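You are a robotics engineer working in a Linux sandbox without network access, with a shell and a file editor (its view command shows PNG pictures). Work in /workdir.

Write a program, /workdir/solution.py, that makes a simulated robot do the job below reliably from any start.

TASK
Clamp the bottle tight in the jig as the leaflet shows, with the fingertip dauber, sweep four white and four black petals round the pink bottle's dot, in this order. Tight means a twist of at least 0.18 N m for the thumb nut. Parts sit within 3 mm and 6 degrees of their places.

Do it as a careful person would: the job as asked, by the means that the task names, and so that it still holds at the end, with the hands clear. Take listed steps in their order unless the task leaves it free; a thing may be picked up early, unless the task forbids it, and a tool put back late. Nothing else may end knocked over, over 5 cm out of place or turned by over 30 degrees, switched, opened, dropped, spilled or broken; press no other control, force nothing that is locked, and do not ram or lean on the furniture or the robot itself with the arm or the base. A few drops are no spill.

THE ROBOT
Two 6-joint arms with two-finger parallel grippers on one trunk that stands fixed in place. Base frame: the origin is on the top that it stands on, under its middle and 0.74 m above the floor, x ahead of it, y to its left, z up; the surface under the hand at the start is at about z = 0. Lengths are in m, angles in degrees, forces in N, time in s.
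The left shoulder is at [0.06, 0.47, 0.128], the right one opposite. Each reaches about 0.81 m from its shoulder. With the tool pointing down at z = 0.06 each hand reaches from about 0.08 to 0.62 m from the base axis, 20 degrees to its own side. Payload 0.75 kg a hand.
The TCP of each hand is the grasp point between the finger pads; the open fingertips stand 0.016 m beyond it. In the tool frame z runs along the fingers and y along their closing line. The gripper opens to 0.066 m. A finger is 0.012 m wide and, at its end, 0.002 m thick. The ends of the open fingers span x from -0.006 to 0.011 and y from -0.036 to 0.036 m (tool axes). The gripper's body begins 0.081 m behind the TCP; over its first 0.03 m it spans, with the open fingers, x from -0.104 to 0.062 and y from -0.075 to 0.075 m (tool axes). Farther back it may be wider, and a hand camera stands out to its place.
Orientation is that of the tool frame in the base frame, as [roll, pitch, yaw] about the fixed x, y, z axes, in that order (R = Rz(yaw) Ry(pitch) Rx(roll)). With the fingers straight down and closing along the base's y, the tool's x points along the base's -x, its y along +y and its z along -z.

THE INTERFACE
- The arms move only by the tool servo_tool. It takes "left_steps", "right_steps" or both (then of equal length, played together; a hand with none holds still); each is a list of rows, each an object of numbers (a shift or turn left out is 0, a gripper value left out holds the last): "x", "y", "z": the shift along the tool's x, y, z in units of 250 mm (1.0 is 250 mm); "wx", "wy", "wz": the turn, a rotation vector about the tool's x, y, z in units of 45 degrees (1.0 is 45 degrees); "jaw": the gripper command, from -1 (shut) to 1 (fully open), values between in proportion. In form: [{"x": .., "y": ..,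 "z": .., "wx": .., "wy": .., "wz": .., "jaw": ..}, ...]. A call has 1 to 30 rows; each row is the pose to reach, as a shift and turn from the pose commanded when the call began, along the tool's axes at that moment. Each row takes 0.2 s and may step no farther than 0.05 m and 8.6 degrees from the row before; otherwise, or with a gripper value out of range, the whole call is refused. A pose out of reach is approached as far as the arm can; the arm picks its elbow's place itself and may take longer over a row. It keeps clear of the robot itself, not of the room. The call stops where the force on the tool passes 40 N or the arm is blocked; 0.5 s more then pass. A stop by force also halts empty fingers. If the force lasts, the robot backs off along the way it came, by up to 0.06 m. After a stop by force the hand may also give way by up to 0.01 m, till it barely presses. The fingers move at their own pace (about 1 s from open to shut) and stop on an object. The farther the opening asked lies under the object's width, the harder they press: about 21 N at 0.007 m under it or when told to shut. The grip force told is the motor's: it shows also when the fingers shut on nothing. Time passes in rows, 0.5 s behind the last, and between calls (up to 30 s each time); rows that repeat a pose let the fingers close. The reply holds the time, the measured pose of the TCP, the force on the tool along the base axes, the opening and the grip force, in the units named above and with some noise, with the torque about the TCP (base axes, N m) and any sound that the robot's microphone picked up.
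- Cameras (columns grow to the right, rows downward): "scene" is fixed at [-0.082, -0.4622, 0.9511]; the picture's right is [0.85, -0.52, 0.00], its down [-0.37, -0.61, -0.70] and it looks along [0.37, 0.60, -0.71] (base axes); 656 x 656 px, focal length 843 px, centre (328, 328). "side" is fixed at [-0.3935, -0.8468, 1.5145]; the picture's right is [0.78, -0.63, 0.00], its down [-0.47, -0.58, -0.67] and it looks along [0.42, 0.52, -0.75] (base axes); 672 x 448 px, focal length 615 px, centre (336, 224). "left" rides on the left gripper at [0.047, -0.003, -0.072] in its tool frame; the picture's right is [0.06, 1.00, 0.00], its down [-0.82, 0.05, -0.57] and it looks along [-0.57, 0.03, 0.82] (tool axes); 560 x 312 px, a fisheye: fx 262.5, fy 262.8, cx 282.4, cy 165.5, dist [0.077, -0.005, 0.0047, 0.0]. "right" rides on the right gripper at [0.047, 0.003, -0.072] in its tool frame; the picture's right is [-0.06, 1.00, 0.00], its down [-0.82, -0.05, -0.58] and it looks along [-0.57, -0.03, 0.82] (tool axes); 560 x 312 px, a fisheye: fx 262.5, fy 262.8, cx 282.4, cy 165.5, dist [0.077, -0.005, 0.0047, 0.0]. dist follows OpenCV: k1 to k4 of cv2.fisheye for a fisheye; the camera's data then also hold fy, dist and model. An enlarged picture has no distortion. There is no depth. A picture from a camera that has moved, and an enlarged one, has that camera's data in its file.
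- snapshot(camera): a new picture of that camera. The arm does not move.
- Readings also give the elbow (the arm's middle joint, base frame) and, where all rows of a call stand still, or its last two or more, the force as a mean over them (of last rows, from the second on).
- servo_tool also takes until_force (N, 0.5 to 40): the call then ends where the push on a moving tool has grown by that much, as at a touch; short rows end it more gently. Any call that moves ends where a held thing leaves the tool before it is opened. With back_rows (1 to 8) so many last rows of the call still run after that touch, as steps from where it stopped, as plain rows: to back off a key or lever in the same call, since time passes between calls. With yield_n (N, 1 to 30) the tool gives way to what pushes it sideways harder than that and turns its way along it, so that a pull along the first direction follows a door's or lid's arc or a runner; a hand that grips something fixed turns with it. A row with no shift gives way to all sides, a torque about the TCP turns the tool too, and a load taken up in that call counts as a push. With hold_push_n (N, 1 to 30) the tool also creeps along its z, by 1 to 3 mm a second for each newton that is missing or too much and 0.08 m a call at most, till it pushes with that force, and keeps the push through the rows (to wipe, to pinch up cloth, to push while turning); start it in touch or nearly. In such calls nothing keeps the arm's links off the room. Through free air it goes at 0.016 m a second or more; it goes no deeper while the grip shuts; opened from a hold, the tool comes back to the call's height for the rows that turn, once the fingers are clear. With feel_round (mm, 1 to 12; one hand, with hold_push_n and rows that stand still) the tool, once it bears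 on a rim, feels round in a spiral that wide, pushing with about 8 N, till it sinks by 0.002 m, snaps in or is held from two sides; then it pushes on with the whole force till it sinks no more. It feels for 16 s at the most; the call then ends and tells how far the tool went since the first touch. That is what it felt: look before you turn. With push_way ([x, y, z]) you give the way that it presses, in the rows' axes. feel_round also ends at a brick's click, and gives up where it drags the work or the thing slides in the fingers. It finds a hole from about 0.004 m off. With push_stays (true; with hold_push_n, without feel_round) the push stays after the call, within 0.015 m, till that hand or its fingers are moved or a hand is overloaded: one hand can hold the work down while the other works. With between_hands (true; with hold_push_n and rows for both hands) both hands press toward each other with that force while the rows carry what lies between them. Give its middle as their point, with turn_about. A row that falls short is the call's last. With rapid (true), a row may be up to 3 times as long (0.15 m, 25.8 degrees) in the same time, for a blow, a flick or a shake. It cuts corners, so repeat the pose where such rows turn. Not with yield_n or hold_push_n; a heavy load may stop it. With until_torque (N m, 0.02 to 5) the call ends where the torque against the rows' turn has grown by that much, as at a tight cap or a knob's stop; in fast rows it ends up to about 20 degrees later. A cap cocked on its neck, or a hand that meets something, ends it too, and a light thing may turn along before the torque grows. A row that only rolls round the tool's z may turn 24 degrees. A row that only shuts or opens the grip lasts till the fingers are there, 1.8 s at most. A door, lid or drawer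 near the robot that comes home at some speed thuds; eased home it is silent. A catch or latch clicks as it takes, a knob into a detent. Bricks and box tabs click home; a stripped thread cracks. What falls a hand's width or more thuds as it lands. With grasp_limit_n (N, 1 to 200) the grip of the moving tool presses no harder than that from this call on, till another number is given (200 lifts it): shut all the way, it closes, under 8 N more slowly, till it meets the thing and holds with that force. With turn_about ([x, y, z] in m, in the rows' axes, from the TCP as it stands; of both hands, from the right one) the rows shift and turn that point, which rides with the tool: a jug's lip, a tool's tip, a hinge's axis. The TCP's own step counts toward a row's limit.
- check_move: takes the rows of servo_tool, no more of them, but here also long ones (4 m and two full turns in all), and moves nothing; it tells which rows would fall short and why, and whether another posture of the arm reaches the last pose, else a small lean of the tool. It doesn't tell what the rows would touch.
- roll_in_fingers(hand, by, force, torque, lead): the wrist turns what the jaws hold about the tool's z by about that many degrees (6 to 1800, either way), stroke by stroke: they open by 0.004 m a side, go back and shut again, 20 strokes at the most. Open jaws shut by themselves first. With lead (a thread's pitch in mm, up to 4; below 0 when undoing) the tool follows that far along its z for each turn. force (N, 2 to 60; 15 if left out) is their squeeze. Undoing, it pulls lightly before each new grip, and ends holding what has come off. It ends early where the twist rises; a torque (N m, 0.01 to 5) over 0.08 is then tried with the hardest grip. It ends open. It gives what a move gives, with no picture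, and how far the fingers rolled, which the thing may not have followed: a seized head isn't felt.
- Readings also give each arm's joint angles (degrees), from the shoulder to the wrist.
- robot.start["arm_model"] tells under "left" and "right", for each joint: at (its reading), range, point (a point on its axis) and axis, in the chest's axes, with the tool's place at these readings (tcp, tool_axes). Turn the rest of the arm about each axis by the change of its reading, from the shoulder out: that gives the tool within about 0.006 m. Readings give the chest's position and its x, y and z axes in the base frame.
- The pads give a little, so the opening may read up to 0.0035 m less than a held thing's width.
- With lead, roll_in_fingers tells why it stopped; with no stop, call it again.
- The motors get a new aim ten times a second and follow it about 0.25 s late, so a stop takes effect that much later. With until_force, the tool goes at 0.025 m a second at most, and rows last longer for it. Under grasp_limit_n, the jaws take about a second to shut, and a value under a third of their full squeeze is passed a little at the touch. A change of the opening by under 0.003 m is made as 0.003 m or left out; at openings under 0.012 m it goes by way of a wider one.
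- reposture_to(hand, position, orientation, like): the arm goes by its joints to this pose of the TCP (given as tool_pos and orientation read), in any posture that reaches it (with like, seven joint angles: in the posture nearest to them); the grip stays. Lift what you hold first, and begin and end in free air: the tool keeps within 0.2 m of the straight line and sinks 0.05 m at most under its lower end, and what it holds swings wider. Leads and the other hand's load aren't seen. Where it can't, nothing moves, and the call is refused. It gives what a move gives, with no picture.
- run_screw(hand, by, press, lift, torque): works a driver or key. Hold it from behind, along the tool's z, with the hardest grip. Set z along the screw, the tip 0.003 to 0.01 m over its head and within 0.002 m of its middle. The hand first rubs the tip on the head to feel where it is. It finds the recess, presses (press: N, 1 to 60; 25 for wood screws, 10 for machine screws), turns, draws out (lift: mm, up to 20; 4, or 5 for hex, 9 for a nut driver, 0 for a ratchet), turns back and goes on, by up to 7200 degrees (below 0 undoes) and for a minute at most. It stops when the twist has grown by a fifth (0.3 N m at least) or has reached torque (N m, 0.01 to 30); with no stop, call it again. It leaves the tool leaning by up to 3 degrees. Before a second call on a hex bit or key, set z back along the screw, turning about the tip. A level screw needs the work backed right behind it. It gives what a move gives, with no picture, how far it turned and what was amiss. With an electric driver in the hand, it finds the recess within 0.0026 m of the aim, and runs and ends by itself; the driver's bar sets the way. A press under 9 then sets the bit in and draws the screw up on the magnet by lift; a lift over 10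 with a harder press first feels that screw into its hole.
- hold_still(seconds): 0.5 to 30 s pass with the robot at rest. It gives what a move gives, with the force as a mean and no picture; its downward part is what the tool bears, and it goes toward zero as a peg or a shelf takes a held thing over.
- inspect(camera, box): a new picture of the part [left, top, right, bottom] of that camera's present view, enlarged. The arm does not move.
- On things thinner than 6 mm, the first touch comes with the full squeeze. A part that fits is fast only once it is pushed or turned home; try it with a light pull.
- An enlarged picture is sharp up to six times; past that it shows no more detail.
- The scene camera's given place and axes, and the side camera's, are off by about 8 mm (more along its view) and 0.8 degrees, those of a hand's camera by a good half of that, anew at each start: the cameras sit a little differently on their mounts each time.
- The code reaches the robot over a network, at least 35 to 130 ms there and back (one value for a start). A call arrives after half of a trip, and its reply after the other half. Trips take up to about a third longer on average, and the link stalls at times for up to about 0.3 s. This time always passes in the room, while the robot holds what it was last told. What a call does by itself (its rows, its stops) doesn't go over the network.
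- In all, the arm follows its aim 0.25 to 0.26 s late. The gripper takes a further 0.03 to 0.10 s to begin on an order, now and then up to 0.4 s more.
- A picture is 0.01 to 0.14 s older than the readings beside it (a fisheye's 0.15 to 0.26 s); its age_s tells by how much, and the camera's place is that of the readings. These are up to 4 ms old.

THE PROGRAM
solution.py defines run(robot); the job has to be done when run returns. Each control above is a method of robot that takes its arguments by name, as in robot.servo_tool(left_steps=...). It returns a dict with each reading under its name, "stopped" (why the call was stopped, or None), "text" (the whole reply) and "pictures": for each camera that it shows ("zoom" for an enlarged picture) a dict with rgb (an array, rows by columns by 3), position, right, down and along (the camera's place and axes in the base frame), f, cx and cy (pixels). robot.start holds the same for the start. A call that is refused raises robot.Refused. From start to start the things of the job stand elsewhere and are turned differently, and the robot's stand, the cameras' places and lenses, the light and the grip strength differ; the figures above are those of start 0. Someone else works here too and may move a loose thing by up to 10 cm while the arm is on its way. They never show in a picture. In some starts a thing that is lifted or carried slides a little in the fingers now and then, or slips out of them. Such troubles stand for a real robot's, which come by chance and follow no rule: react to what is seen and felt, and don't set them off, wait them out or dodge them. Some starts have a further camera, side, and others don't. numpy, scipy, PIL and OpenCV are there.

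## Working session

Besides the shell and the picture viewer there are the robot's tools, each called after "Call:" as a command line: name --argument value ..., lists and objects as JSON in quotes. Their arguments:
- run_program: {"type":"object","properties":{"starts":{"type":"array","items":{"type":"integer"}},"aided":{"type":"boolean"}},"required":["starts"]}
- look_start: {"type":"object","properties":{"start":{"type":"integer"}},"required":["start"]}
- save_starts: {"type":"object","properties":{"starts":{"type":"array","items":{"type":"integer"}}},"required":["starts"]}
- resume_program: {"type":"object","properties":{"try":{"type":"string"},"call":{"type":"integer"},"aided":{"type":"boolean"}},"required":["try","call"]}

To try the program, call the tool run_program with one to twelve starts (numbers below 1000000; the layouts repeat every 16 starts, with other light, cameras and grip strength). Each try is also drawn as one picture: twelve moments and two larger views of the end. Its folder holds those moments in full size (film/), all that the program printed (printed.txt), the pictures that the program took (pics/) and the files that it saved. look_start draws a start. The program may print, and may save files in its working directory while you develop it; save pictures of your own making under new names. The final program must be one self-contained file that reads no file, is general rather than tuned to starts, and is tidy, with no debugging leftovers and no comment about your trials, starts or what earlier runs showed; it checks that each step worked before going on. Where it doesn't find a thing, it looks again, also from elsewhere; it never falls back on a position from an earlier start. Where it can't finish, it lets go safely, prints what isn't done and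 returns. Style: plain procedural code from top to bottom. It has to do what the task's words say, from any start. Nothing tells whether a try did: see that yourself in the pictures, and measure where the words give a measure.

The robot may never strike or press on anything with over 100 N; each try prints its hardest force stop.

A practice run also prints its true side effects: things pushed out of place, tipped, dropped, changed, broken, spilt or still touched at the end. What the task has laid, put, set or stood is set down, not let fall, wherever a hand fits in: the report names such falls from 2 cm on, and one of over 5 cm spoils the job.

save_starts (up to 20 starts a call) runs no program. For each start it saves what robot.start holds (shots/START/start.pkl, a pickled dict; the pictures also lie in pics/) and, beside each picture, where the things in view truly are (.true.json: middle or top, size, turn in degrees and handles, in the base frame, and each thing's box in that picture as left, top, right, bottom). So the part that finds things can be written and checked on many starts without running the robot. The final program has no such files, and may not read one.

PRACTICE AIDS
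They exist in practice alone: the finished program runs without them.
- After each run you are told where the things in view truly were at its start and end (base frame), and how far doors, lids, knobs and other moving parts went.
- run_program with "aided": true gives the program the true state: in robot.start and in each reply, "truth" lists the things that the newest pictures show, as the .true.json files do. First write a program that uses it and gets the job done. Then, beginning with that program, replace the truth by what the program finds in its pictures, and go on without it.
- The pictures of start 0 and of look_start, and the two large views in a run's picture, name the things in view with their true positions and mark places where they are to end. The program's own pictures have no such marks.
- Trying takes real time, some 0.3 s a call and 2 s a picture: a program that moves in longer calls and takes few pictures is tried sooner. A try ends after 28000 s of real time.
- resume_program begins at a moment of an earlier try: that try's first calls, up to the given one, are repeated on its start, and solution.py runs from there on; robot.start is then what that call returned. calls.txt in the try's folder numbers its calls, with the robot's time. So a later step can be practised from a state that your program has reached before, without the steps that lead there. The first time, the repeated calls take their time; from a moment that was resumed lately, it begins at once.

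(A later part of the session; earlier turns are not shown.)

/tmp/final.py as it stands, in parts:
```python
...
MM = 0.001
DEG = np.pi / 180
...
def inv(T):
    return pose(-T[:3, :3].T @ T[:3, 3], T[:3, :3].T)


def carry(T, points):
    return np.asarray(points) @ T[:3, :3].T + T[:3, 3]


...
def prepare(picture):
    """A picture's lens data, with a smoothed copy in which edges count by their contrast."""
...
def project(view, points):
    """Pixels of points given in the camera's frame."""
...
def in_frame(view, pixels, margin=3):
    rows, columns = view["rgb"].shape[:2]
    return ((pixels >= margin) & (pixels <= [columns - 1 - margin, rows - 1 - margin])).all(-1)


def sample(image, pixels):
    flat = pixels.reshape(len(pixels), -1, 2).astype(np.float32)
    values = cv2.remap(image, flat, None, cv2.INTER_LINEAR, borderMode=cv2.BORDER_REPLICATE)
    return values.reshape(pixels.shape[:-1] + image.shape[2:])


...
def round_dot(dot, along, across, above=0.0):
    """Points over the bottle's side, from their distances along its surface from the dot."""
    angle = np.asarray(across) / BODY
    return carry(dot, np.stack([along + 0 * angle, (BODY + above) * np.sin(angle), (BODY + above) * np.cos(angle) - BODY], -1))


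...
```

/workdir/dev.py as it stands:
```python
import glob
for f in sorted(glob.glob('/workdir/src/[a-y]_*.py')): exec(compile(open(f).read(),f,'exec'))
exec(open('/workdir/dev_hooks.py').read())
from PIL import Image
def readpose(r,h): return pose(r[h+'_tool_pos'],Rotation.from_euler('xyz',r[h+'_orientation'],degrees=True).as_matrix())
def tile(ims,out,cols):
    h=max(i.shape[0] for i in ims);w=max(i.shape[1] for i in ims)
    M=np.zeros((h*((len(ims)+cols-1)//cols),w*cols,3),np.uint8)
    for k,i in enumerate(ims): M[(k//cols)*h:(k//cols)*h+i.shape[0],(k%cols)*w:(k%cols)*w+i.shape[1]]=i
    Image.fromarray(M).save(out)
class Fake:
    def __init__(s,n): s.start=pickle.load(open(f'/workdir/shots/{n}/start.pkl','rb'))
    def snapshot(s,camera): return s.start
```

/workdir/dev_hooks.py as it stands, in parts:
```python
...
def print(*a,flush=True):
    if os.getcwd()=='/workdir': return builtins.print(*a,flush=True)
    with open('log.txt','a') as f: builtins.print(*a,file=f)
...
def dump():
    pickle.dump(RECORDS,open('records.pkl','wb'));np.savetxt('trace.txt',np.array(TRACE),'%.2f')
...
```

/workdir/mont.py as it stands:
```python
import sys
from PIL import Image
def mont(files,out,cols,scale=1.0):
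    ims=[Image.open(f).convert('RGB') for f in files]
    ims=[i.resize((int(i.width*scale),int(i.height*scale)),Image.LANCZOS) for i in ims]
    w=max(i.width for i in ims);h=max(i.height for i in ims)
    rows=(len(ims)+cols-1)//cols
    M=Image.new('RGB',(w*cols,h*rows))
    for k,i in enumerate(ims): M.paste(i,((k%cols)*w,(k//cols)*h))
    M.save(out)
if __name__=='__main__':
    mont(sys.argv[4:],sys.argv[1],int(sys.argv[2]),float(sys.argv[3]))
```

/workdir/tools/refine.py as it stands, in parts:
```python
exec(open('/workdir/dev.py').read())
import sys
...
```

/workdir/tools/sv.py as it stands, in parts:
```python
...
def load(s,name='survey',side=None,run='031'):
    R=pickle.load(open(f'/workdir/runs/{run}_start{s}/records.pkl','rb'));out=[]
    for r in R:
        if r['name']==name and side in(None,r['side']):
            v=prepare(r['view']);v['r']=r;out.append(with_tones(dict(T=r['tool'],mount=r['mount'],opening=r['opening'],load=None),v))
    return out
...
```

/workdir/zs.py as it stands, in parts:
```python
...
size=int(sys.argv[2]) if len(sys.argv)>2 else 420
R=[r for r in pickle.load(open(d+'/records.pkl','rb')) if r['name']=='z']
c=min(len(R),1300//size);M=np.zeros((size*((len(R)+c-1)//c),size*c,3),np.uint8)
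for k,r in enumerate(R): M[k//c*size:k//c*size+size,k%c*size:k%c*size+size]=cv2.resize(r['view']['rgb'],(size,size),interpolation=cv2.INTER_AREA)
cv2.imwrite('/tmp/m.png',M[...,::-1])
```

```bash
cd /workdir && sed -n 682,738p runs/071_start106/log.txt | grep -v "\[k" | cut -c1-140; sed -n 503,574p runs/071_start106/log.txt | grep "  r \|down\|leads" | cut -c1-140
cat > /tmp/t40.py <<'EOF'
import sys
exec(open('/workdir/dev.py').read())
ims=[]
for d in sys.argv[1:]:
    R=[r for r in pickle.load(open(d+'/records.pkl','rb')) if r['name']=='w']
    for k,r in enumerate(R[1::2]):
        v=r['view'];cam=r['tool']@r['mount'];dot=r['dot']
        a,b=np.meshgrid(np.arange(-30,30,.2)*MM,np.arange(-40,40,.2)*MM)
        px=project(v,carry(inv(cam),round_dot(dot,-b,-a)))
        im=sample(v['rgb'],px);im[~in_frame(v,px,0)]=0;im=im.copy()
        for q in(10,19): cv2.circle(im,(150,200),q*5,(0,255,0),1,cv2.LINE_AA)
        cv2.putText(im,d.split('/')[-1]+' %d'%k,(4,14),0,0.45,(0,0,255),1)
        ims.append(im)
tile(ims,'/tmp/m.png',5)
EOF
python3 /tmp/t40.py runs/071_start106
```

```text
===== 25 paint_petal white 15.3 5 -95 attempt 0 call 1048 t 1440.9
load match 0.90 of 132 [ 0.03  0.02 -0.54 -0.04  0.3   0.02] dauber tinge 1.00
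load match 0.92 of 132 [-0.06 -0.   -0.79  0.01  0.58 -0.  ] dauber tinge 1.00
jig match 0.00 of 0 [ 0.  0. -0. -0.  0. -0.]
    paints [(0.109, array([ 434.9, -304.5]), array([ 415.9, -259.5]))]
leads [-1.67 -1.47 -2.4  -2.62 -2.62]
   down [-0.15  0.13  2.8 ] [ 0.16 -0.14  0.78]
   down [1.1  0.36 2.05] [-1.09 -0.37 -1.25]
   down [ 0.42  1.24 -0.04] [-0.4  -1.24 -1.92]
   down [ 1.2   1.57 -0.09] [-1.19 -1.57 -1.96]
   down [ 2.01  1.88 -0.3 ] [-1.99 -1.89 -3.79]
dip [ 2.01  1.88 -0.3 ]
load match 0.93 of 133 [ 0.04  0.01 -0.47 -0.05  0.53  0.03] dauber tinge 1.00
load match 0.94 of 132 [-0.02  0.   -0.17  0.    0.13 -0.  ] dauber tinge 1.00
jig match 0.83 of 133 [ 0.17 -0.    0.78 -0.06  0.08 -0.15]
bottle match 0.99 of 115 [ 2.11 -0.64  0.57  0.   -0.1   0.07] bottle tinge 0.96
SLIDE -2.113381376189563
load match 0.92 of 132 [-0.06 -0.01  1.04  0.01 -0.48 -0.01] dauber tinge 1.00
load match 0.92 of 132 [ 0.   -0.    0.21  0.   -0.15 -0.  ] dauber tinge 1.00
jig match 0.85 of 86 [-0.03 -0.03  0.41 -0.06 -0.09 -0.  ]
tip 0.12223772 -0.18770556
leads [ -9.07  -9.1   -9.5  -10.25 -10.3 ]
   down [-0.74  0.57  1.95] [ 0.75 -0.56 -0.14]
   down [-0.58  0.6  -0.24] [ 0.59 -0.59  0.18]
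   down [-1.07  1.08 -2.02] [ 1.08 -1.07 -0.22]
   down [-1.06  1.17 -2.02] [ 1.07 -1.16 -2.  ]
   down [-0.98  1.53 -2.  ] [ 0.98 -1.52 -4.03]
  r 16.6 a 0 h -2.0 extra [0.33 0.63 0.  ] lead [ 1.43  6.85 -2.57]
  r 16.2 a -6 h -1.8 extra [0.6  0.98 0.  ] lead [ 1.7   6.47 -2.77]
  r 15.9 a -17 h -1.6 extra [0.84 0.81 0.  ] lead [ 1.9   5.1  -2.89]
  r 15.8 a -17 h -1.6 extra [0.95 1.83 0.  ] lead [ 1.88  7.28 -3.42]
  r 15.9 a -17 h -1.6 extra [1.11 2.93 0.  ] lead [ 2.11  8.49 -3.47]
  r 15.6 a -17 h -1.7 extra [1.16 4.01 0.  ] lead [ 2.01  9.51 -3.44]
  r 15.8 a -20 h -1.5 extra [1.3  4.75 0.  ] lead [ 2.26  9.77 -3.45]
  r 16.0 a -43 h -1.9 extra [1.17 3.17 0.  ] lead [ 1.79  4.53 -1.87]
  r 15.7 a -50 h -1.8 extra [1.28 3.43 0.  ] lead [ 2.58  5.84 -3.21]
  r 15.8 a -56 h -1.5 extra [1.5  3.66 0.  ] lead [ 2.98  5.77 -3.47]
  r 15.8 a -67 h -1.5 extra [1.4  3.54 0.  ] lead [ 2.53  4.41 -3.27]
  r 15.8 a -75 h -1.4 extra [1.49 3.6  0.  ] lead [ 3.04  3.72 -3.63]
  r 15.6 a -82 h -1.4 extra [1.54 3.76 0.  ] lead [ 3.11  3.17 -3.79]
  r 15.6 a -82 h -1.5 extra [2.27 4.24 0.  ] lead [ 4.92  3.75 -3.78]
  r 15.7 a -91 h -1.6 extra [2.18 4.28 0.  ] lead [ 3.6   3.03 -3.6 ]
  r 15.9 a -101 h -1.5 extra [1.97 4.2  0.  ] lead [ 3.32  1.33 -3.67]
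way with 0 vias; gaps [18.8 20. ]
load match 0.95 of 130 [ 0.07 -0.02  0.44 -0.   -0.47  0.01] dauber tinge 1.00
load match 0.95 of 130 [ 0.01  0.    0.07 -0.   -0.06  0.  ] dauber tinge 1.00
jig match 0.80 of 83 [-0.04  0.05 -0.12 -0.05 -0.04 -0.02]
petal change -0.031968348 -0.0063824435
leads [-3.06 -3.44 -3.36 -4.17 -3.69]
   down [-0.22  0.94  2.37] [ 0.23 -0.94  0.8 ]
   down [0.28 0.31 1.  ] [-0.27 -0.32 -0.63]
   down [1.1  1.41 1.08] [-1.08 -1.41 -2.08]
   down [2.18 2.03 0.01] [-2.17 -2.03 -2.94]
   down [2.08 1.89 1.07] [-2.07 -1.89 -3.07]
   down [2.04 1.93 0.92] [-2.03 -1.93 -3.85]
leads [-10.58 -11.69 -10.75 -11.64 -12.1 ]
   down [0.09 0.31 2.7 ] [-0.09 -0.3  -0.77]
   down [-0.54  0.58  1.01] [ 0.54 -0.56 -0.31]
   down [-0.36  1.94 -1.57] [ 0.36 -1.93  0.58]
   down [ 0.22  2.66 -1.76] [-0.22 -2.64 -1.81]
   down [ 0.21  2.9  -1.8 ] [-0.22 -2.89 -3.96]
  r 17.9 a -6 h -1.9 extra [ 1.37 -0.7   0.  ] lead [ 4.63 -4.73 -2.72]
  r 15.8 a -0 h -1.8 extra [ 1.69 -0.94  0.  ] lead [ 3.39 -4.59 -2.95]
  r 15.5 a 13 h -1.8 extra [ 1.44 -0.41  0.  ] lead [ 2.06 -4.07 -2.71]
  r 17.4 a 30 h -2.6 extra [1.25 0.88 0.  ] lead [ 1.95 -0.45 -1.62]
  r 16.2 a 35 h -2.3 extra [1.81 0.81 0.  ] lead [ 3.87  2.04 -2.9 ]
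  r 15.3 a 42 h -2.4 extra [2.05 0.48 0.  ] lead [ 3.57  0.36 -2.93]
  r 15.1 a 51 h -2.6 extra [2.07 0.15 0.  ] lead [ 3.18 -0.62 -2.75]
  r 15.3 a 58 h -2.8 extra [ 2.3  -0.21  0.  ] lead [ 3.76 -0.23 -2.92]
  r 15.3 a 67 h -2.7 extra [ 2.41 -0.53  0.  ] lead [ 3.72  0.66 -3.06]
  r 16.3 a 76 h -3.1 extra [ 2.37 -0.56  0.  ] lead [ 3.47  2.31 -2.4 ]
  r 17.2 a 88 h -3.5 extra [ 1.91 -0.43  0.  ] lead [ 2.36  6.05 -1.95]
  r 17.1 a 94 h -3.4 extra [ 2.01 -0.1   0.  ] lead [ 3.09  9.69 -2.22]
```

View /tmp/m.png

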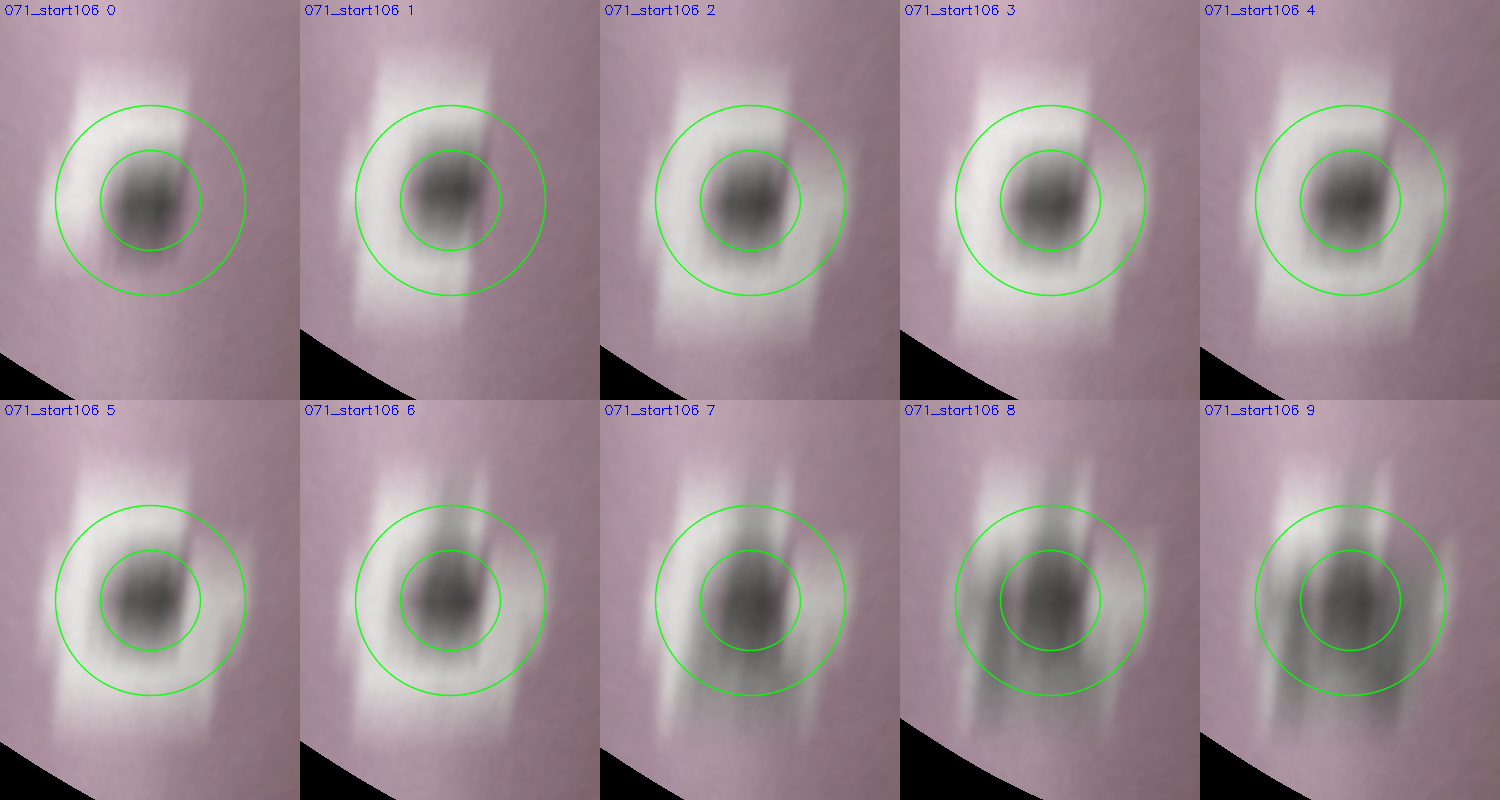

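```bash
cd /workdir && ls pics | head -50; ls /tmp/*.py | tr '\n' ' '; python3 - <<'EOF'
import json,glob
f=sorted(glob.glob('/workdir/shots/100/pics/*scene.true.json'))
print(f)
for t in json.load(open(f[0])) if isinstance(json.load(open(f[0])),list) else json.load(open(f[0])).get('things',[]):
    print(t)
EOF
```

```text
/tmp/b.py /tmp/bp.py /tmp/c.py /tmp/c2.py /tmp/c3.py /tmp/c4.py /tmp/c5.py /tmp/common.py /tmp/d.py /tmp/e.py /tmp/e1.py /tmp/e2.py /tmp/e3.py /tmp/e66.py /tmp/final.py /tmp/final_059.py /tmp/j1.py /tmp/l.py /tmp/ls_rec.py /tmp/o1.py /tmp/o2.py /tmp/o3.py /tmp/o4.py /tmp/o5.py /tmp/o6.py /tmp/p.py /tmp/p1.py /tmp/p2.py /tmp/p3.py /tmp/pet.py /tmp/r1.py /tmp/r2.py /tmp/r3.py /tmp/r4.py /tmp/rr.py /tmp/solution_046.py /tmp/t.py /tmp/t1.py /tmp/t10.py /tmp/t11.py /tmp/t12.py /tmp/t13.py /tmp/t14.py /tmp/t15.py /tmp/t16.py /tmp/t17.py /tmp/t18.py /tmp/t19.py /tmp/t2.py /tmp/t20.py /tmp/t21.py /tmp/t3.py /tmp/t30.py /tmp/t31.py /tmp/t32.py /tmp/t33.py /tmp/t34.py /tmp/t35.py /tmp/t36.py /tmp/t37.py /tmp/t4.py /tmp/t40.py /tmp/t5.py /tmp/t6.py /tmp/t7.py /tmp/t8.py /tmp/t9.py /tmp/tr.py /tmp/v1.py /tmp/v2.py /tmp/v3.py /tmp/v4.py /tmp/x.py /tmp/x1.py /tmp/x10.py /tmp/x11.py /tmp/x12.py /tmp/x13.py /tmp/x2.py /tmp/x20.py /tmp/x21.py /tmp/x22.py /tmp/x3.py /tmp/x4.py /tmp/x5.py /tmp/x6.py /tmp/x7.py /tmp/x8.py /tmp/x9.py ['/workdir/shots/100/pics/000_scene.true.json']
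{'name': 'bottle saddle', 'centre': [0.3, 0.547, 0.023], 'size': [0.012, 0.08, 0.046], 'yaw': 85.0, 'tilt': 0, 'foot_top_z': [0.0, 0.046], 'box': [332, 224, 380, 255]}
{'name': 'end stop', 'centre': [0.43, 0.485, 0.043], 'size': [0.012, 0.05, 0.078], 'yaw': -90.0, 'tilt': 0, 'foot_top_z': [0.004, 0.082], 'box': [415, 233, 450, 273]}
{'name': 'bottle saddle', 'centre': [0.339, 0.398, 0.023], 'size': [0.012, 0.08, 0.046], 'yaw': -89.0, 'tilt': 0, 'foot_top_z': [0.0, 0.046], 'box': [345, 278, 398, 310]}
{'name': 'end stop', 'centre': [0.43, 0.385, 0.043], 'size': [0.012, 0.05, 0.078], 'yaw': -90.0, 'tilt': 0, 'foot_top_z': [0.004, 0.082], 'box': [412, 269, 449, 313]}
{'name': 'neck rest', 'centre': [0.199, 0.275, 0.037], 'size': [0.02, 0.096, 0.074], 'yaw': -33.0, 'tilt': 0, 'foot_top_z': [0.0, 0.074], 'box': [241, 291, 297, 367]}
{'name': 'clamp bar', 'centre': [0.213, 0.516, 0.007], 'size': [0.02, 0.096, 0.014], 'yaw': 153.0, 'tilt': 0, 'foot_top_z': [0.0, 0.014], 'box': [281, 236, 323, 272]}
{'name': 'pink bottle', 'centre': [0.43, 0.1, 0.04], 'size': [0.071, 0.071, 0.29], 'yaw': 0.0, 'tilt': 90, 'foot_top_z': [0.003, 0.077], 'box': [389, 347, 450, 531]}
{'name': 'thumb nut', 'centre': [0.337, 0.442, 0.009], 'size': [0.028, 0.028, 0.017], 'yaw': -75.0, 'tilt': 0, 'foot_top_z': [0.0, 0.017], 'box': [364, 276, 381, 292]}
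{'name': 'thumb nut', 'centre': [0.153, 0.356, 0.009], 'size': [0.028, 0.028, 0.017], 'yaw': -85.0, 'tilt': 0, 'foot_top_z': [0.0, 0.017], 'box': [241, 299, 259, 315]}
{'name': 'fingertip dauber', 'centre': [0.432, -0.125, 0.05], 'size': [0.016, 0.016, 0.092], 'yaw': -90.0, 'tilt': 2, 'foot_top_z': [0.004, 0.096], 'box': [407, 537, 428, 584]}
{'name': 'drying rack', 'centre': [0.28, -0.285, 0.014], 'size': [0.3, 0.14, 0.028], 'yaw': -90.0, 'tilt': 0, 'foot_top_z': [0.0, 0.028], 'box': [270, 572, 341, 630]}
{'name': 'resin palette', 'centre': [0.426, -0.295, 0.008], 'size': [0.117, 0.086, 0.016], 'yaw': 81.0, 'tilt': 0, 'foot_top_z': [0.0, 0.016]}
{'name': 'jig leaflet', 'centre': [0.623, 0.153, 0.133], 'size': [0.42, 0.193, 0.265], 'yaw': -87.0, 'tilt': 0, 'foot_top_z': [0.0, 0.265], 'box': [484, 184, 656, 561]}
{'name': 'drying rack leaflet', 'centre': [0.624, -0.335, 0.133], 'size': [0.42, 0.193, 0.265], 'yaw': -90.0, 'tilt': 0, 'foot_top_z': [0.0, 0.265], 'box': [499, 488, 656, 656]}
```

```bash
cd /workdir && ls runs | head -30; ls runs/001*/pics runs/002*/pics 2>/dev/null | head -60; ls /tmp/*.png | tr '\n' ' '; for f in t17 t18 t20 t21; do echo "--- $f"; cat /tmp/$f.py | head -30; done
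```

```text
001_start0
003_start0
004_start0
004_start3
004_start5
005_start0
005_start1
006_start0
006_start1
007_start0
007_start2
008_start0
008_start2
009_start0
009_start7
010_start0
011_start0
012_start0
013_start0
014_start0
015_start0
016_start0
017_start0
018_start0
019_start0
020_start0
021_start0
022_start0
023_start0
023_start1
runs/001_start0/pics:
001_zoom.png
015_zoom.png
/tmp/a.png /tmp/b.png /tmp/c.png /tmp/d.png /tmp/f0.png /tmp/f1.png /tmp/f10.png /tmp/f11.png /tmp/f12.png /tmp/f13.png /tmp/f14.png /tmp/f15.png /tmp/f2.png /tmp/f3.png /tmp/f4.png /tmp/f5.png /tmp/f6.png /tmp/f7.png /tmp/f8.png /tmp/f9.png /tmp/m.png /tmp/m2.png /tmp/m_16.png /tmp/m_17.png /tmp/m_18.png /tmp/m_19.png /tmp/m_20.png /tmp/m_21.png /tmp/m_22.png /tmp/m_24.png /tmp/m_25.png /tmp/m_27.png /tmp/n.png /tmp/p.png /tmp/roses.png --- t17
import sys,re
exec(open('/workdir/dev.py').read())
rows=[]
for d in sys.argv[1:]:
    R=[r for r in pickle.load(open(d+'/records.pkl','rb')) if r['name']=='w']
    P=[]
    for blk in open(d+'/log.txt').read().split('=====')[1:]:
        p=[(float(a),float(b)) for a,b in re.findall(r'  r ([\d.]+) a (-?\d+)',blk)]
        if p: P.append(np.array(p))
    U=[]
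    for r in R:
        v=r['view'];cam=r['tool']@r['mount'];dot=r['dot']
        a,b=np.meshgrid(np.arange(-25,25,.32)*MM,np.arange(-34,34,.32)*MM)
        px=project(v,carry(inv(cam),round_dot(dot,-b,-a)))
        im=np.log(sample(v['rgb'].astype(np.float32),px)+10);U.append(im)
    ims=[]
    for a,b,p in zip(U[0::2],U[1::2],P):
        df=b-a;df-=np.median(df[[0,1,2,-3,-2,-1]].reshape(-1,3),0)
        im=np.clip(128+350*df,0,255).astype(np.uint8).copy()
        for rr,an in p: cv2.circle(im,(int((25-rr*np.sin(an*DEG))/.32),int((34-rr*np.cos(an*DEG))/.32)),2,(255,0,0),-1)
        cv2.circle(im,(78,106),2,(0,200,0),-1)
        ims.append(im)
    rows.append(np.hstack(ims+[ims[0]*0]*(10-len(ims))))
cv2.imwrite('/tmp/m.png',np.vstack(rows)[...,::-1])
--- t18
import sys,re
exec(open('/workdir/dev.py').read())
def tones(r):
    v=prepare(r['view']);v['camera']=r['tool']@r['mount']
    tones = v["image"] @ np.float32([[1 / 3, 1, 0], [1 / 3, -1, 1], [1 / 3, 0, -1]])
    warm = (tones[..., 2] > 0) & (np.abs(tones[..., 1] + tones[..., 2] - 0.6) < 0.3)
    v["tones"] = tones - np.median(tones[warm], 0)
    return v
def stat(before,after,dot,paint,radius,start,end):
    def change(distances, angles):
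        d,a=np.meshgrid(np.array(distances)*MM,np.array(angles)*DEG)
        cells = round_dot(dot, d*np.cos(a), d*np.sin(a))
        return (shown_at(after, after["tones"], cells)[0] - shown_at(before, before["tones"], cells)[0]).reshape(-1,3)
    on=change(radius+np.arange(-3,4),np.linspace(start,end,21))
    light,red,_=(on-np.median(change([32],np.arange(0,360,15)),0)).T
    return np.percentile(red if paint=='white' else light,10)
for d in sys.argv[1:]:
    R=[r for r in pickle.load(open(d+'/records.pkl','rb')) if r['name']=='w']
    P=[]
    for blk in open(d+'/log.txt').read().split('=====')[1:]:
        m=re.match(r' \d+ paint_petal (\w+) ([\d.]+) (-?\d+) (-?\d+) ([\d.]+)',blk)
        if m and 'petal change' in blk: P.append((m[1],float(m[2]),int(m[3]),int(m[4]),float(m[5])))
    if len(R)!=2*len(P): print(d,'mismatch');continue
    V=[tones(r) for r in R]
    s=[stat(V[2*k],V[2*k+1],R[2*k]['dot'],*p[:4]) for k,p in enumerate(P) if p[4]<1.3]
    n=[stat(V[2*k-1],V[2*k],R[2*k]['dot'],*p[:4]) for k,p in enumerate(P) if k and p[4]<1.3]
    print(d[-7:],np.array(s),'null',np.array(n))
--- t20
import re,sys,numpy as np
for d in sys.argv[1:]:
  rows=[]
  for blk in open(d+'/log.txt').read().split('===== T')[1:]:
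    m=re.search(r'RESULT (.*)',blk)
    p=np.array([[float(x) for x in q] for q in re.findall(r'  r ([\d.]+) a (-?\d+) h (-?[\d.]+) .*lead \[ *(\S+) +(\S+) +(\S+?) *\]',blk)])
    if m and len(p): rows.append('%-40s n %2d r %.1f..%.1f  h %.1f..%.1f  lead z %.1f..%.1f |y| %.1f %s'%(m[1],len(p),p[:,0].min(),p[:,0].max(),p[:,2].min(),p[:,2].max(),p[:,5].min(),p[:,5].max(),abs(p[:,4]).max(),'TROUBLE'*('Trouble' in blk)))
  print('\n'.join(sorted(rows)))
--- t21
import sys
exec(open('/workdir/dev.py').read())
def debug(*a): pass
R=[r for d in sys.argv[1:] for r in pickle.load(open(d+'/records.pkl','rb')) if r['name']=='laid' and 'true' in r]
def variant(s,r,n=36):
    pieces = [turned((0, 0, 0), (-1, 0, 0), BOTTLE_PROFILE[a:b], -0.8) for a, b in ((0, 10), (9, 12), (11, 17))]
    ends = [ring(0, 0, -s_, r_, n_)[:, [2, 0, 1, 5, 3, 4]] for s_, r_, n_ in ((-145, 22,24), (s, r,n))]
    return shape(ends, pieces, [lathe((0, 0, 0), (-1, 0, 0), BOTTLE_PROFILE[:-1])], PINK)
ims=[]
for s,r_,n in ((144,12,24),(144.5,12,48),(144.3,13,48),(145,12,48),(145,11,48),(144,13,48),(143.5,13.5,48)):
    sh=variant(s,r_,n);E=[];M=[]
    for r in R:
        room=pickle.loads(r['room']);v=prepare(r['view']);cam=r['tool']@r['mount'];place=laid(room['jig'],0)
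        bl=[placed(shape([], finger_solids(r["opening"], 1.0)), r['tool']),room['jig']]+[p for p in room['parts'] if p['kind']['name']!='bottle']
        g=placed(sh,place,(5,5,0.7),(0.3,0.3,0.5),pose(R=place[:3,:3].T))
        seen=locate(v,cam,[g],bl)
        E.append(-(inv(place)@seen['pose'])[0,3]/MM-(r['true']-0.110)/MM);M.append(seen['match'])
    px=project(v,carry(inv(cam)@seen['pose'],[-0.14,0,0]))*6
    ims.append(draw(v,cam,[seen],bl,6)[int(px[1])-150:int(px[1])+150,int(px[0])-120:int(px[0])+120])
    print(s,r_,np.array(E).round(1),'mean %.2f sd %.2f match %.2f'%(np.mean(E),np.std(E),np.mean(M)),seen['count'])
tile(ims,'/tmp/m.png',7)
```

```bash
cd /workdir && ls runs/00[1-6]*/pics/*zoom* runs/00[1-6]*/*.png 2>/dev/null | head -40; python3 mont.py /tmp/a.png 4 0.5 $(ls runs/00[1-3]*/*.png runs/00[1-3]*/pics/*.png | grep -v film | head -16)
```

```text
runs/001_start0/film.png
runs/001_start0/pics/001_zoom.png
runs/001_start0/pics/015_zoom.png
runs/001_start0/z00.png
runs/001_start0/z01.png
runs/001_start0/z02.png
runs/001_start0/z03.png
runs/001_start0/z04.png
runs/001_start0/z05.png
runs/001_start0/z06.png
runs/001_start0/z07.png
runs/001_start0/z08.png
runs/001_start0/z09.png
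runs/001_start0/z10.png
runs/001_start0/z11.png
runs/001_start0/z12.png
runs/001_start0/z13.png
runs/001_start0/z14.png
runs/003_start0/film.png
runs/004_start0/film.png
runs/004_start3/film.png
runs/004_start5/film.png
runs/005_start0/film.png
runs/005_start1/film.png
runs/006_start0/film.png
runs/006_start1/film.png
```

View /tmp/a.png

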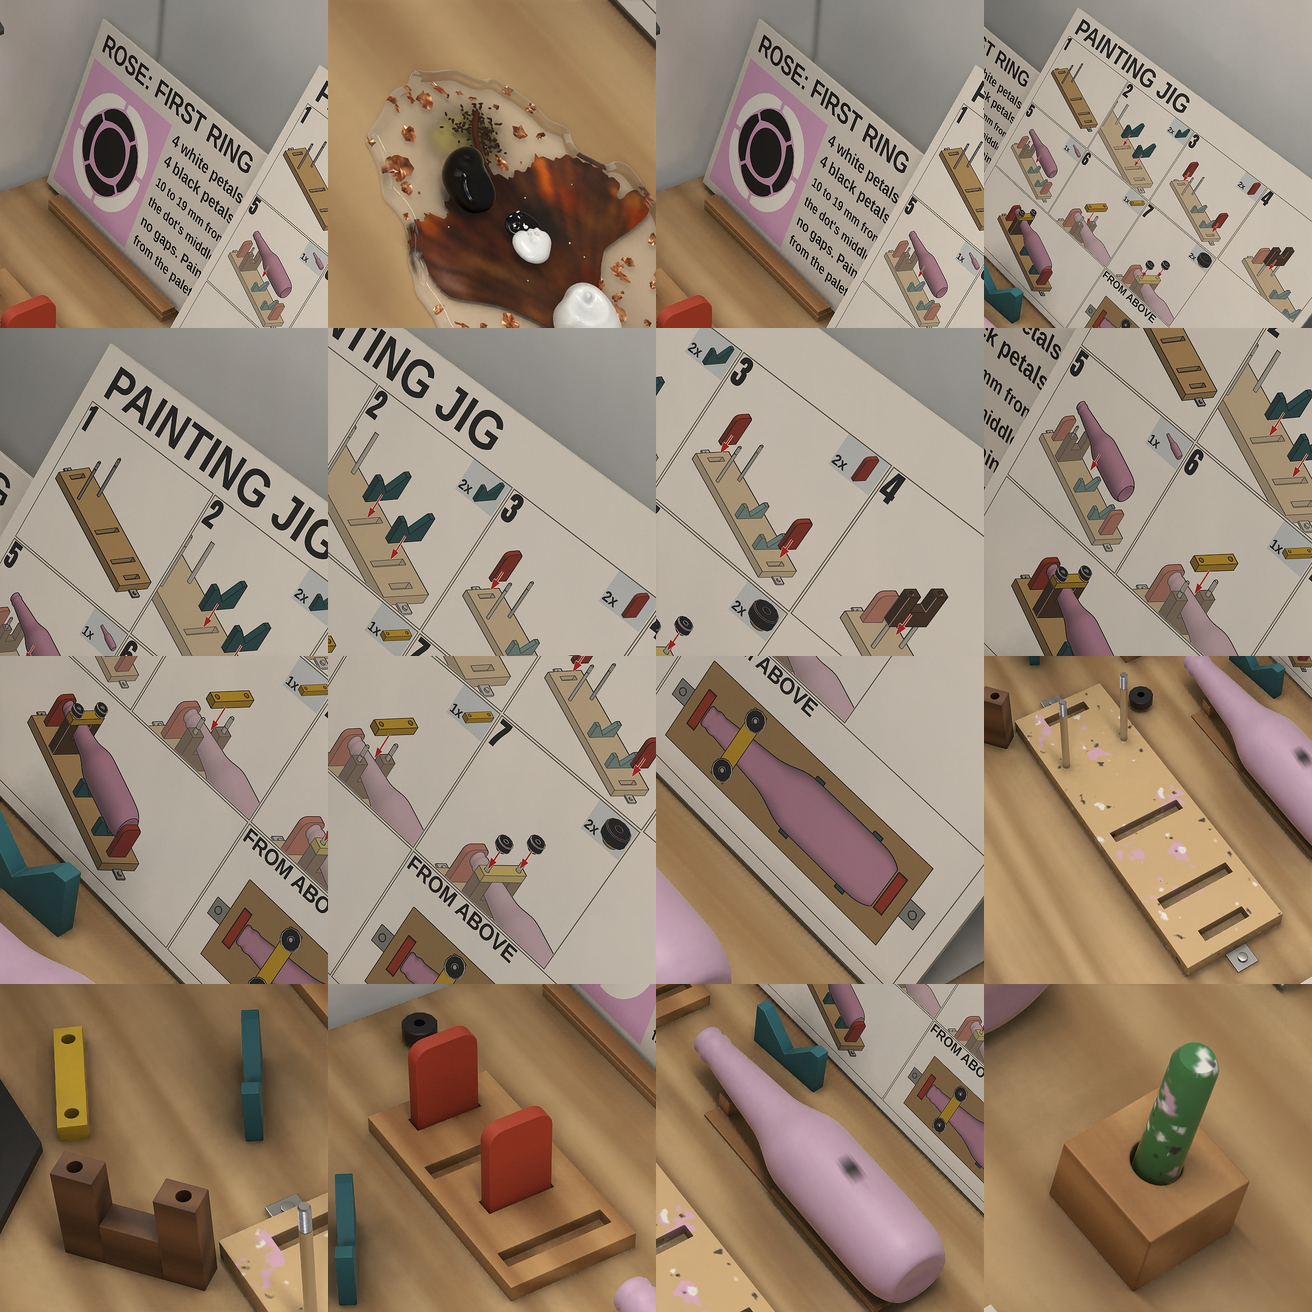

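```bash
cd /workdir && for f in runs/071_start*/log.txt; do echo $f $(grep -h "^DOT" $f) $(grep -h "^SLIDE" $f | awk '{printf "%.1f ", $2}'); done
cat > /tmp/t41.py <<'EOF'
import sys,re
exec(open('/workdir/dev.py').read())
import matplotlib
EOF
python3 -c "import matplotlib" 2>&1; grep -n "BOTTLE_PROFILE" -A4 src/b_shapes.py | head -30; grep -n "def dauber_shape" -A12 src/b_shapes.py
```

```text
runs/071_start104/log.txt DOT [ 1.05 -57.41 108.28 1.32 1.32 89.99] -3.1 -3.3 -1.1 -1.3 -2.5 -1.6 -1.7 -1.2
runs/071_start106/log.txt DOT [ 1. -56.45 108.29 1.26 1.26 89.99] -3.0 -3.8 -1.9 -2.1 -3.1 -2.8 -2.4 -2.3 -2.3 -1.8
runs/071_start107/log.txt DOT [ 1.04 -55.86 108.28 1.31 1.31 89.99] -1.6 -2.1 -0.7 -0.8 -2.0 -1.2 -1.4 -0.7
runs/071_start116/log.txt DOT [ 0.77 -54.36 108.29 0.97 0.97 90. ] -0.4 -1.1 -0.6 -0.4 -0.4 -0.6 -0.5 -0.3 0.1
runs/071_start159/log.txt DOT [ 0.47 -56.79 108.3 0.59 0.59 90. ] -2.6 -2.7 -2.1 -2.1 -2.4 -2.1 -2.2 -1.5
runs/071_start161/log.txt DOT [ 0.11 -56.46 108.3 0.13 0.13 90. ] -1.4 -2.1 -1.2 -1.0 -1.8 -1.0 -1.1 -0.8
runs/071_start164/log.txt DOT [ 0.24 -55.75 108.3 0.3 0.3 90. ] -1.1 -2.0 -0.7 -0.4 -0.6 -0.6 -0.5 -0.5
runs/071_start176/log.txt DOT [ 1.11 -55.06 108.28 1.4 1.4 89.99] -0.6 -0.9 -0.3 0.2 -0.2 -0.1 -0.2 0.5
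runs/071_start45/log.txt DOT [ 1.14 -56.96 108.28 1.44 1.44 89.99] -2.0 -2.2 -1.5 -1.1 -1.5 -1.2 -1.2 -0.8
runs/071_start54/log.txt DOT [ 1.04 -54.57 108.28 1.31 1.31 89.99] -0.2 -0.5 -0.0 0.4 0.1 0.2 0.2 0.6
runs/071_start55/log.txt DOT [ 0.71 -54.48 108.29 0.89 0.89 90. ] 0.2 -0.1 0.5 0.8 0.5 0.8 0.9 1.0
runs/071_start60/log.txt DOT [ 0.59 -56.97 108.3 0.74 0.74 90. ] -2.4 -3.0 -1.2 -0.8 -1.2 -0.9 -0.8 -0.5
Traceback (most recent call last):
  File "<string>", line 1, in <module>
    import matplotlib
ModuleNotFoundError: No module named 'matplotlib'
90:BOTTLE_PROFILE = ((-145, 22), (-142, 28), (-137, 31.3), (-130, 33.4), (-120, 35.1), (-100, 35.8), (-15, 35.8),
91-                  (-5, 35.4), (5, 33.6), (15, 30.1), (25, 26.3), (35, 23.3), (45, 21.5), (70, 19.3), (100, 16.4),
92-                  (117, 13.8), (145, 13.3))
93-
94-
--
140:    pieces = [turned((0, 0, 0), (-1, 0, 0), BOTTLE_PROFILE[a:b], -0.8) for a, b in ((0, 10), (9, 12), (11, 17))]
141-    ends = [ring(0, 0, -s, r, 24)[:, [2, 0, 1, 5, 3, 4]] for s, r in ((-145, 22), (144, 12))]
142:    return shape(ends, pieces, [lathe((0, 0, 0), (-1, 0, 0), BOTTLE_PROFILE[:-1])], PINK)
143-
144-
145-def rack_shape():
146-    slots = ((-75, 83), (-25, 53), (25, 83), (75, 53))
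151:def dauber_shape():
152-    """The dauber stands on its tip."""
153-    foam = [(6 - 6 * np.cos(a), 6 * np.sin(a)) for a in np.linspace(0.05, np.pi / 2, 8)] + [(12, 6)]
154-    profiles = (foam, ((12, 8), (89, 8), (92, 6)))
155-    return shape([ring(0, 0, 12, 8, 36)], [turned((0, 0, 0), (0, 0, 1), profile, -0.25) for profile in profiles],
156-                 [lathe((0, 0, 0), (0, 0, 1), profile, 1.0) for profile in profiles])
157-
158-
159-def handle_shape():
160-    """What shows of the dauber above its block."""
161-    profile = ((32, 8), (89, 8), (92, 6))
162-    return shape([ring(0, 0, 92, 6.5)], [turned((0, 0, 0), (0, 0, 1), profile)], [lathe((0, 0, 0), (0, 0, 1), profile)])
163-
```

```bash
cd /workdir && cat > /tmp/t41.py <<'EOF'
import sys,re
exec(open('/workdir/dev.py').read())
def debug(*a): pass
def un(r):
    v=prepare(r['view']);cam=r['tool']@r['mount']
    t=v["image"] @ np.float32([[1 / 3, 1, 0], [1 / 3, -1, 1], [1 / 3, 0, -1]])
    ac,al=np.meshgrid(np.arange(-30,30.1,.25)*MM,np.arange(-42,42.1,.25)*MM)
    return sample(t,project(v,carry(inv(cam),round_dot(r['dot'],al,ac))))
AC=np.arange(-30,30.1,.25);AL=np.arange(-42,42.1,.25)
out=[]
for d in sys.argv[1:]:
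    R=[r for r in pickle.load(open(d+'/records.pkl','rb')) if r['name']=='w']
    P=[]
    for blk in open(d+'/log.txt').read().split('=====')[1:]:
        m=re.match(r' \d+ paint_petal (\w+)',blk)
        p=[(float(a),float(b)) for a,b in re.findall(r'  r ([\d.]+) a (-?\d+)',blk)]
        if m and 'petal change' in blk: P.append((m[1],np.array(p)))
    if len(R)!=2*len(P) or not P: continue
    n=sum(c=='white' for c,_ in P)
    out.append((d,un(R[0]),un(R[2*n-1]),[p for c,p in P if c=='white'],[un(r) for r in R[:2*n]]))
pickle.dump(out,open('/tmp/w.pkl','wb'))
ims=[]
for d,b,a,P,_ in out:
    ch=(b-a)[...,1];ch-=np.median(ch[[0,1,2,-1,-2,-3]])
    im=cv2.applyColorMap(np.uint8(np.clip(ch/0.2*255,0,255)),cv2.COLORMAP_VIRIDIS)[::-1,::-1,::-1].copy()
    for p in P:
        for rr,an in p: cv2.circle(im,(int((30-rr*np.sin(an*DEG))*4),int((42-rr*np.cos(an*DEG))*4)),2,(255,0,0),-1)
    cv2.putText(im,d.split('/')[-1],(4,14),0,0.45,(255,255,255),1)
    ims.append(im)
tile(ims,'/tmp/m.png',6)
M=np.mean([(b-a)[...,1] for d,b,a,P,_ in out],0)
for y in range(-36,37,2): print(y,np.round(M[np.argmin(abs(AL-y)),[np.argmin(abs(AC-x)) for x in (-20,-16,-12,-8,-4,0,4,8,12,16,20)]]*100).astype(int))
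EOF
python3 /tmp/t41.py runs/071_start* runs/065_start4[469] runs/065_start5[235]
```

```text
-36 [0 0 0 0 0 0 0 0 0 0 0]
-34 [0 0 0 0 0 0 0 0 0 0 0]
-32 [0 0 0 0 0 0 0 0 0 0 0]
-30 [0 0 1 1 1 1 1 1 1 1 0]
-28 [0 0 3 4 4 3 3 3 3 3 1]
-26 [0 1 5 6 6 5 5 5 5 5 1]
-24 [0 1 7 8 7 7 6 7 7 7 1]
-22 [ 0  2  9 10  9  8  8  9  9  9  2]
-20 [ 0  2 11 12 11 10 10 11 11 11  2]
-18 [ 0  3 12 13 12 11 11 12 13 12  2]
-16 [ 0  5 14 14 13 13 12 14 14 13  2]
-14 [ 0  7 15 15 13 13 13 13 14 14  3]
-12 [ 1  8 15 14 12 12 12 12 14 14  5]
-10 [ 2 10 15 14 12 11 10 10 14 14  7]
-8 [ 3 11 15 13 11 10  9  9 13 14  8]
-6 [ 4 12 15 12  9  7  7  8 13 14 10]
-4 [ 6 13 15 12  7  5  4  6 13 14 11]
-2 [ 7 14 14 10  5  3  2  5 13 14 12]
0 [ 8 14 14 10  4  1  1  5 13 14 12]
2 [ 9 13 13 10  5  3  2  7 14 14 11]
4 [ 8 11 11 10  7  5  5  9 14 13  9]
6 [ 8 10 10 10 10  8  7 10 14 11  7]
8 [ 7  8  9 11 11 10  9 12 14 10  5]
10 [ 5  6  7 11 12 11 10 13 13  8  4]
12 [ 3  4  6 12 13 12 12 13 13  6  2]
14 [ 2  2  5 12 14 13 13 14 13  4  1]
16 [ 0  1  4 12 13 13 13 13 12  3  0]
18 [ 0  0  4 11 12 12 12 12 12  2  0]
20 [ 0  0  4 10 11 10 11 11 10  1  0]
22 [0 0 4 9 9 9 9 9 8 1 0]
24 [0 0 3 7 7 7 6 7 6 0 0]
26 [0 0 3 5 5 5 4 5 4 0 0]
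28 [0 0 2 3 3 3 2 3 2 0 0]
30 [0 0 1 1 1 1 1 1 1 0 0]
32 [0 0 0 0 0 0 0 0 0 0 0]
34 [0 0 0 0 0 0 0 0 0 0 0]
36 [0 0 0 0 0 0 0 0 0 0 0]
```

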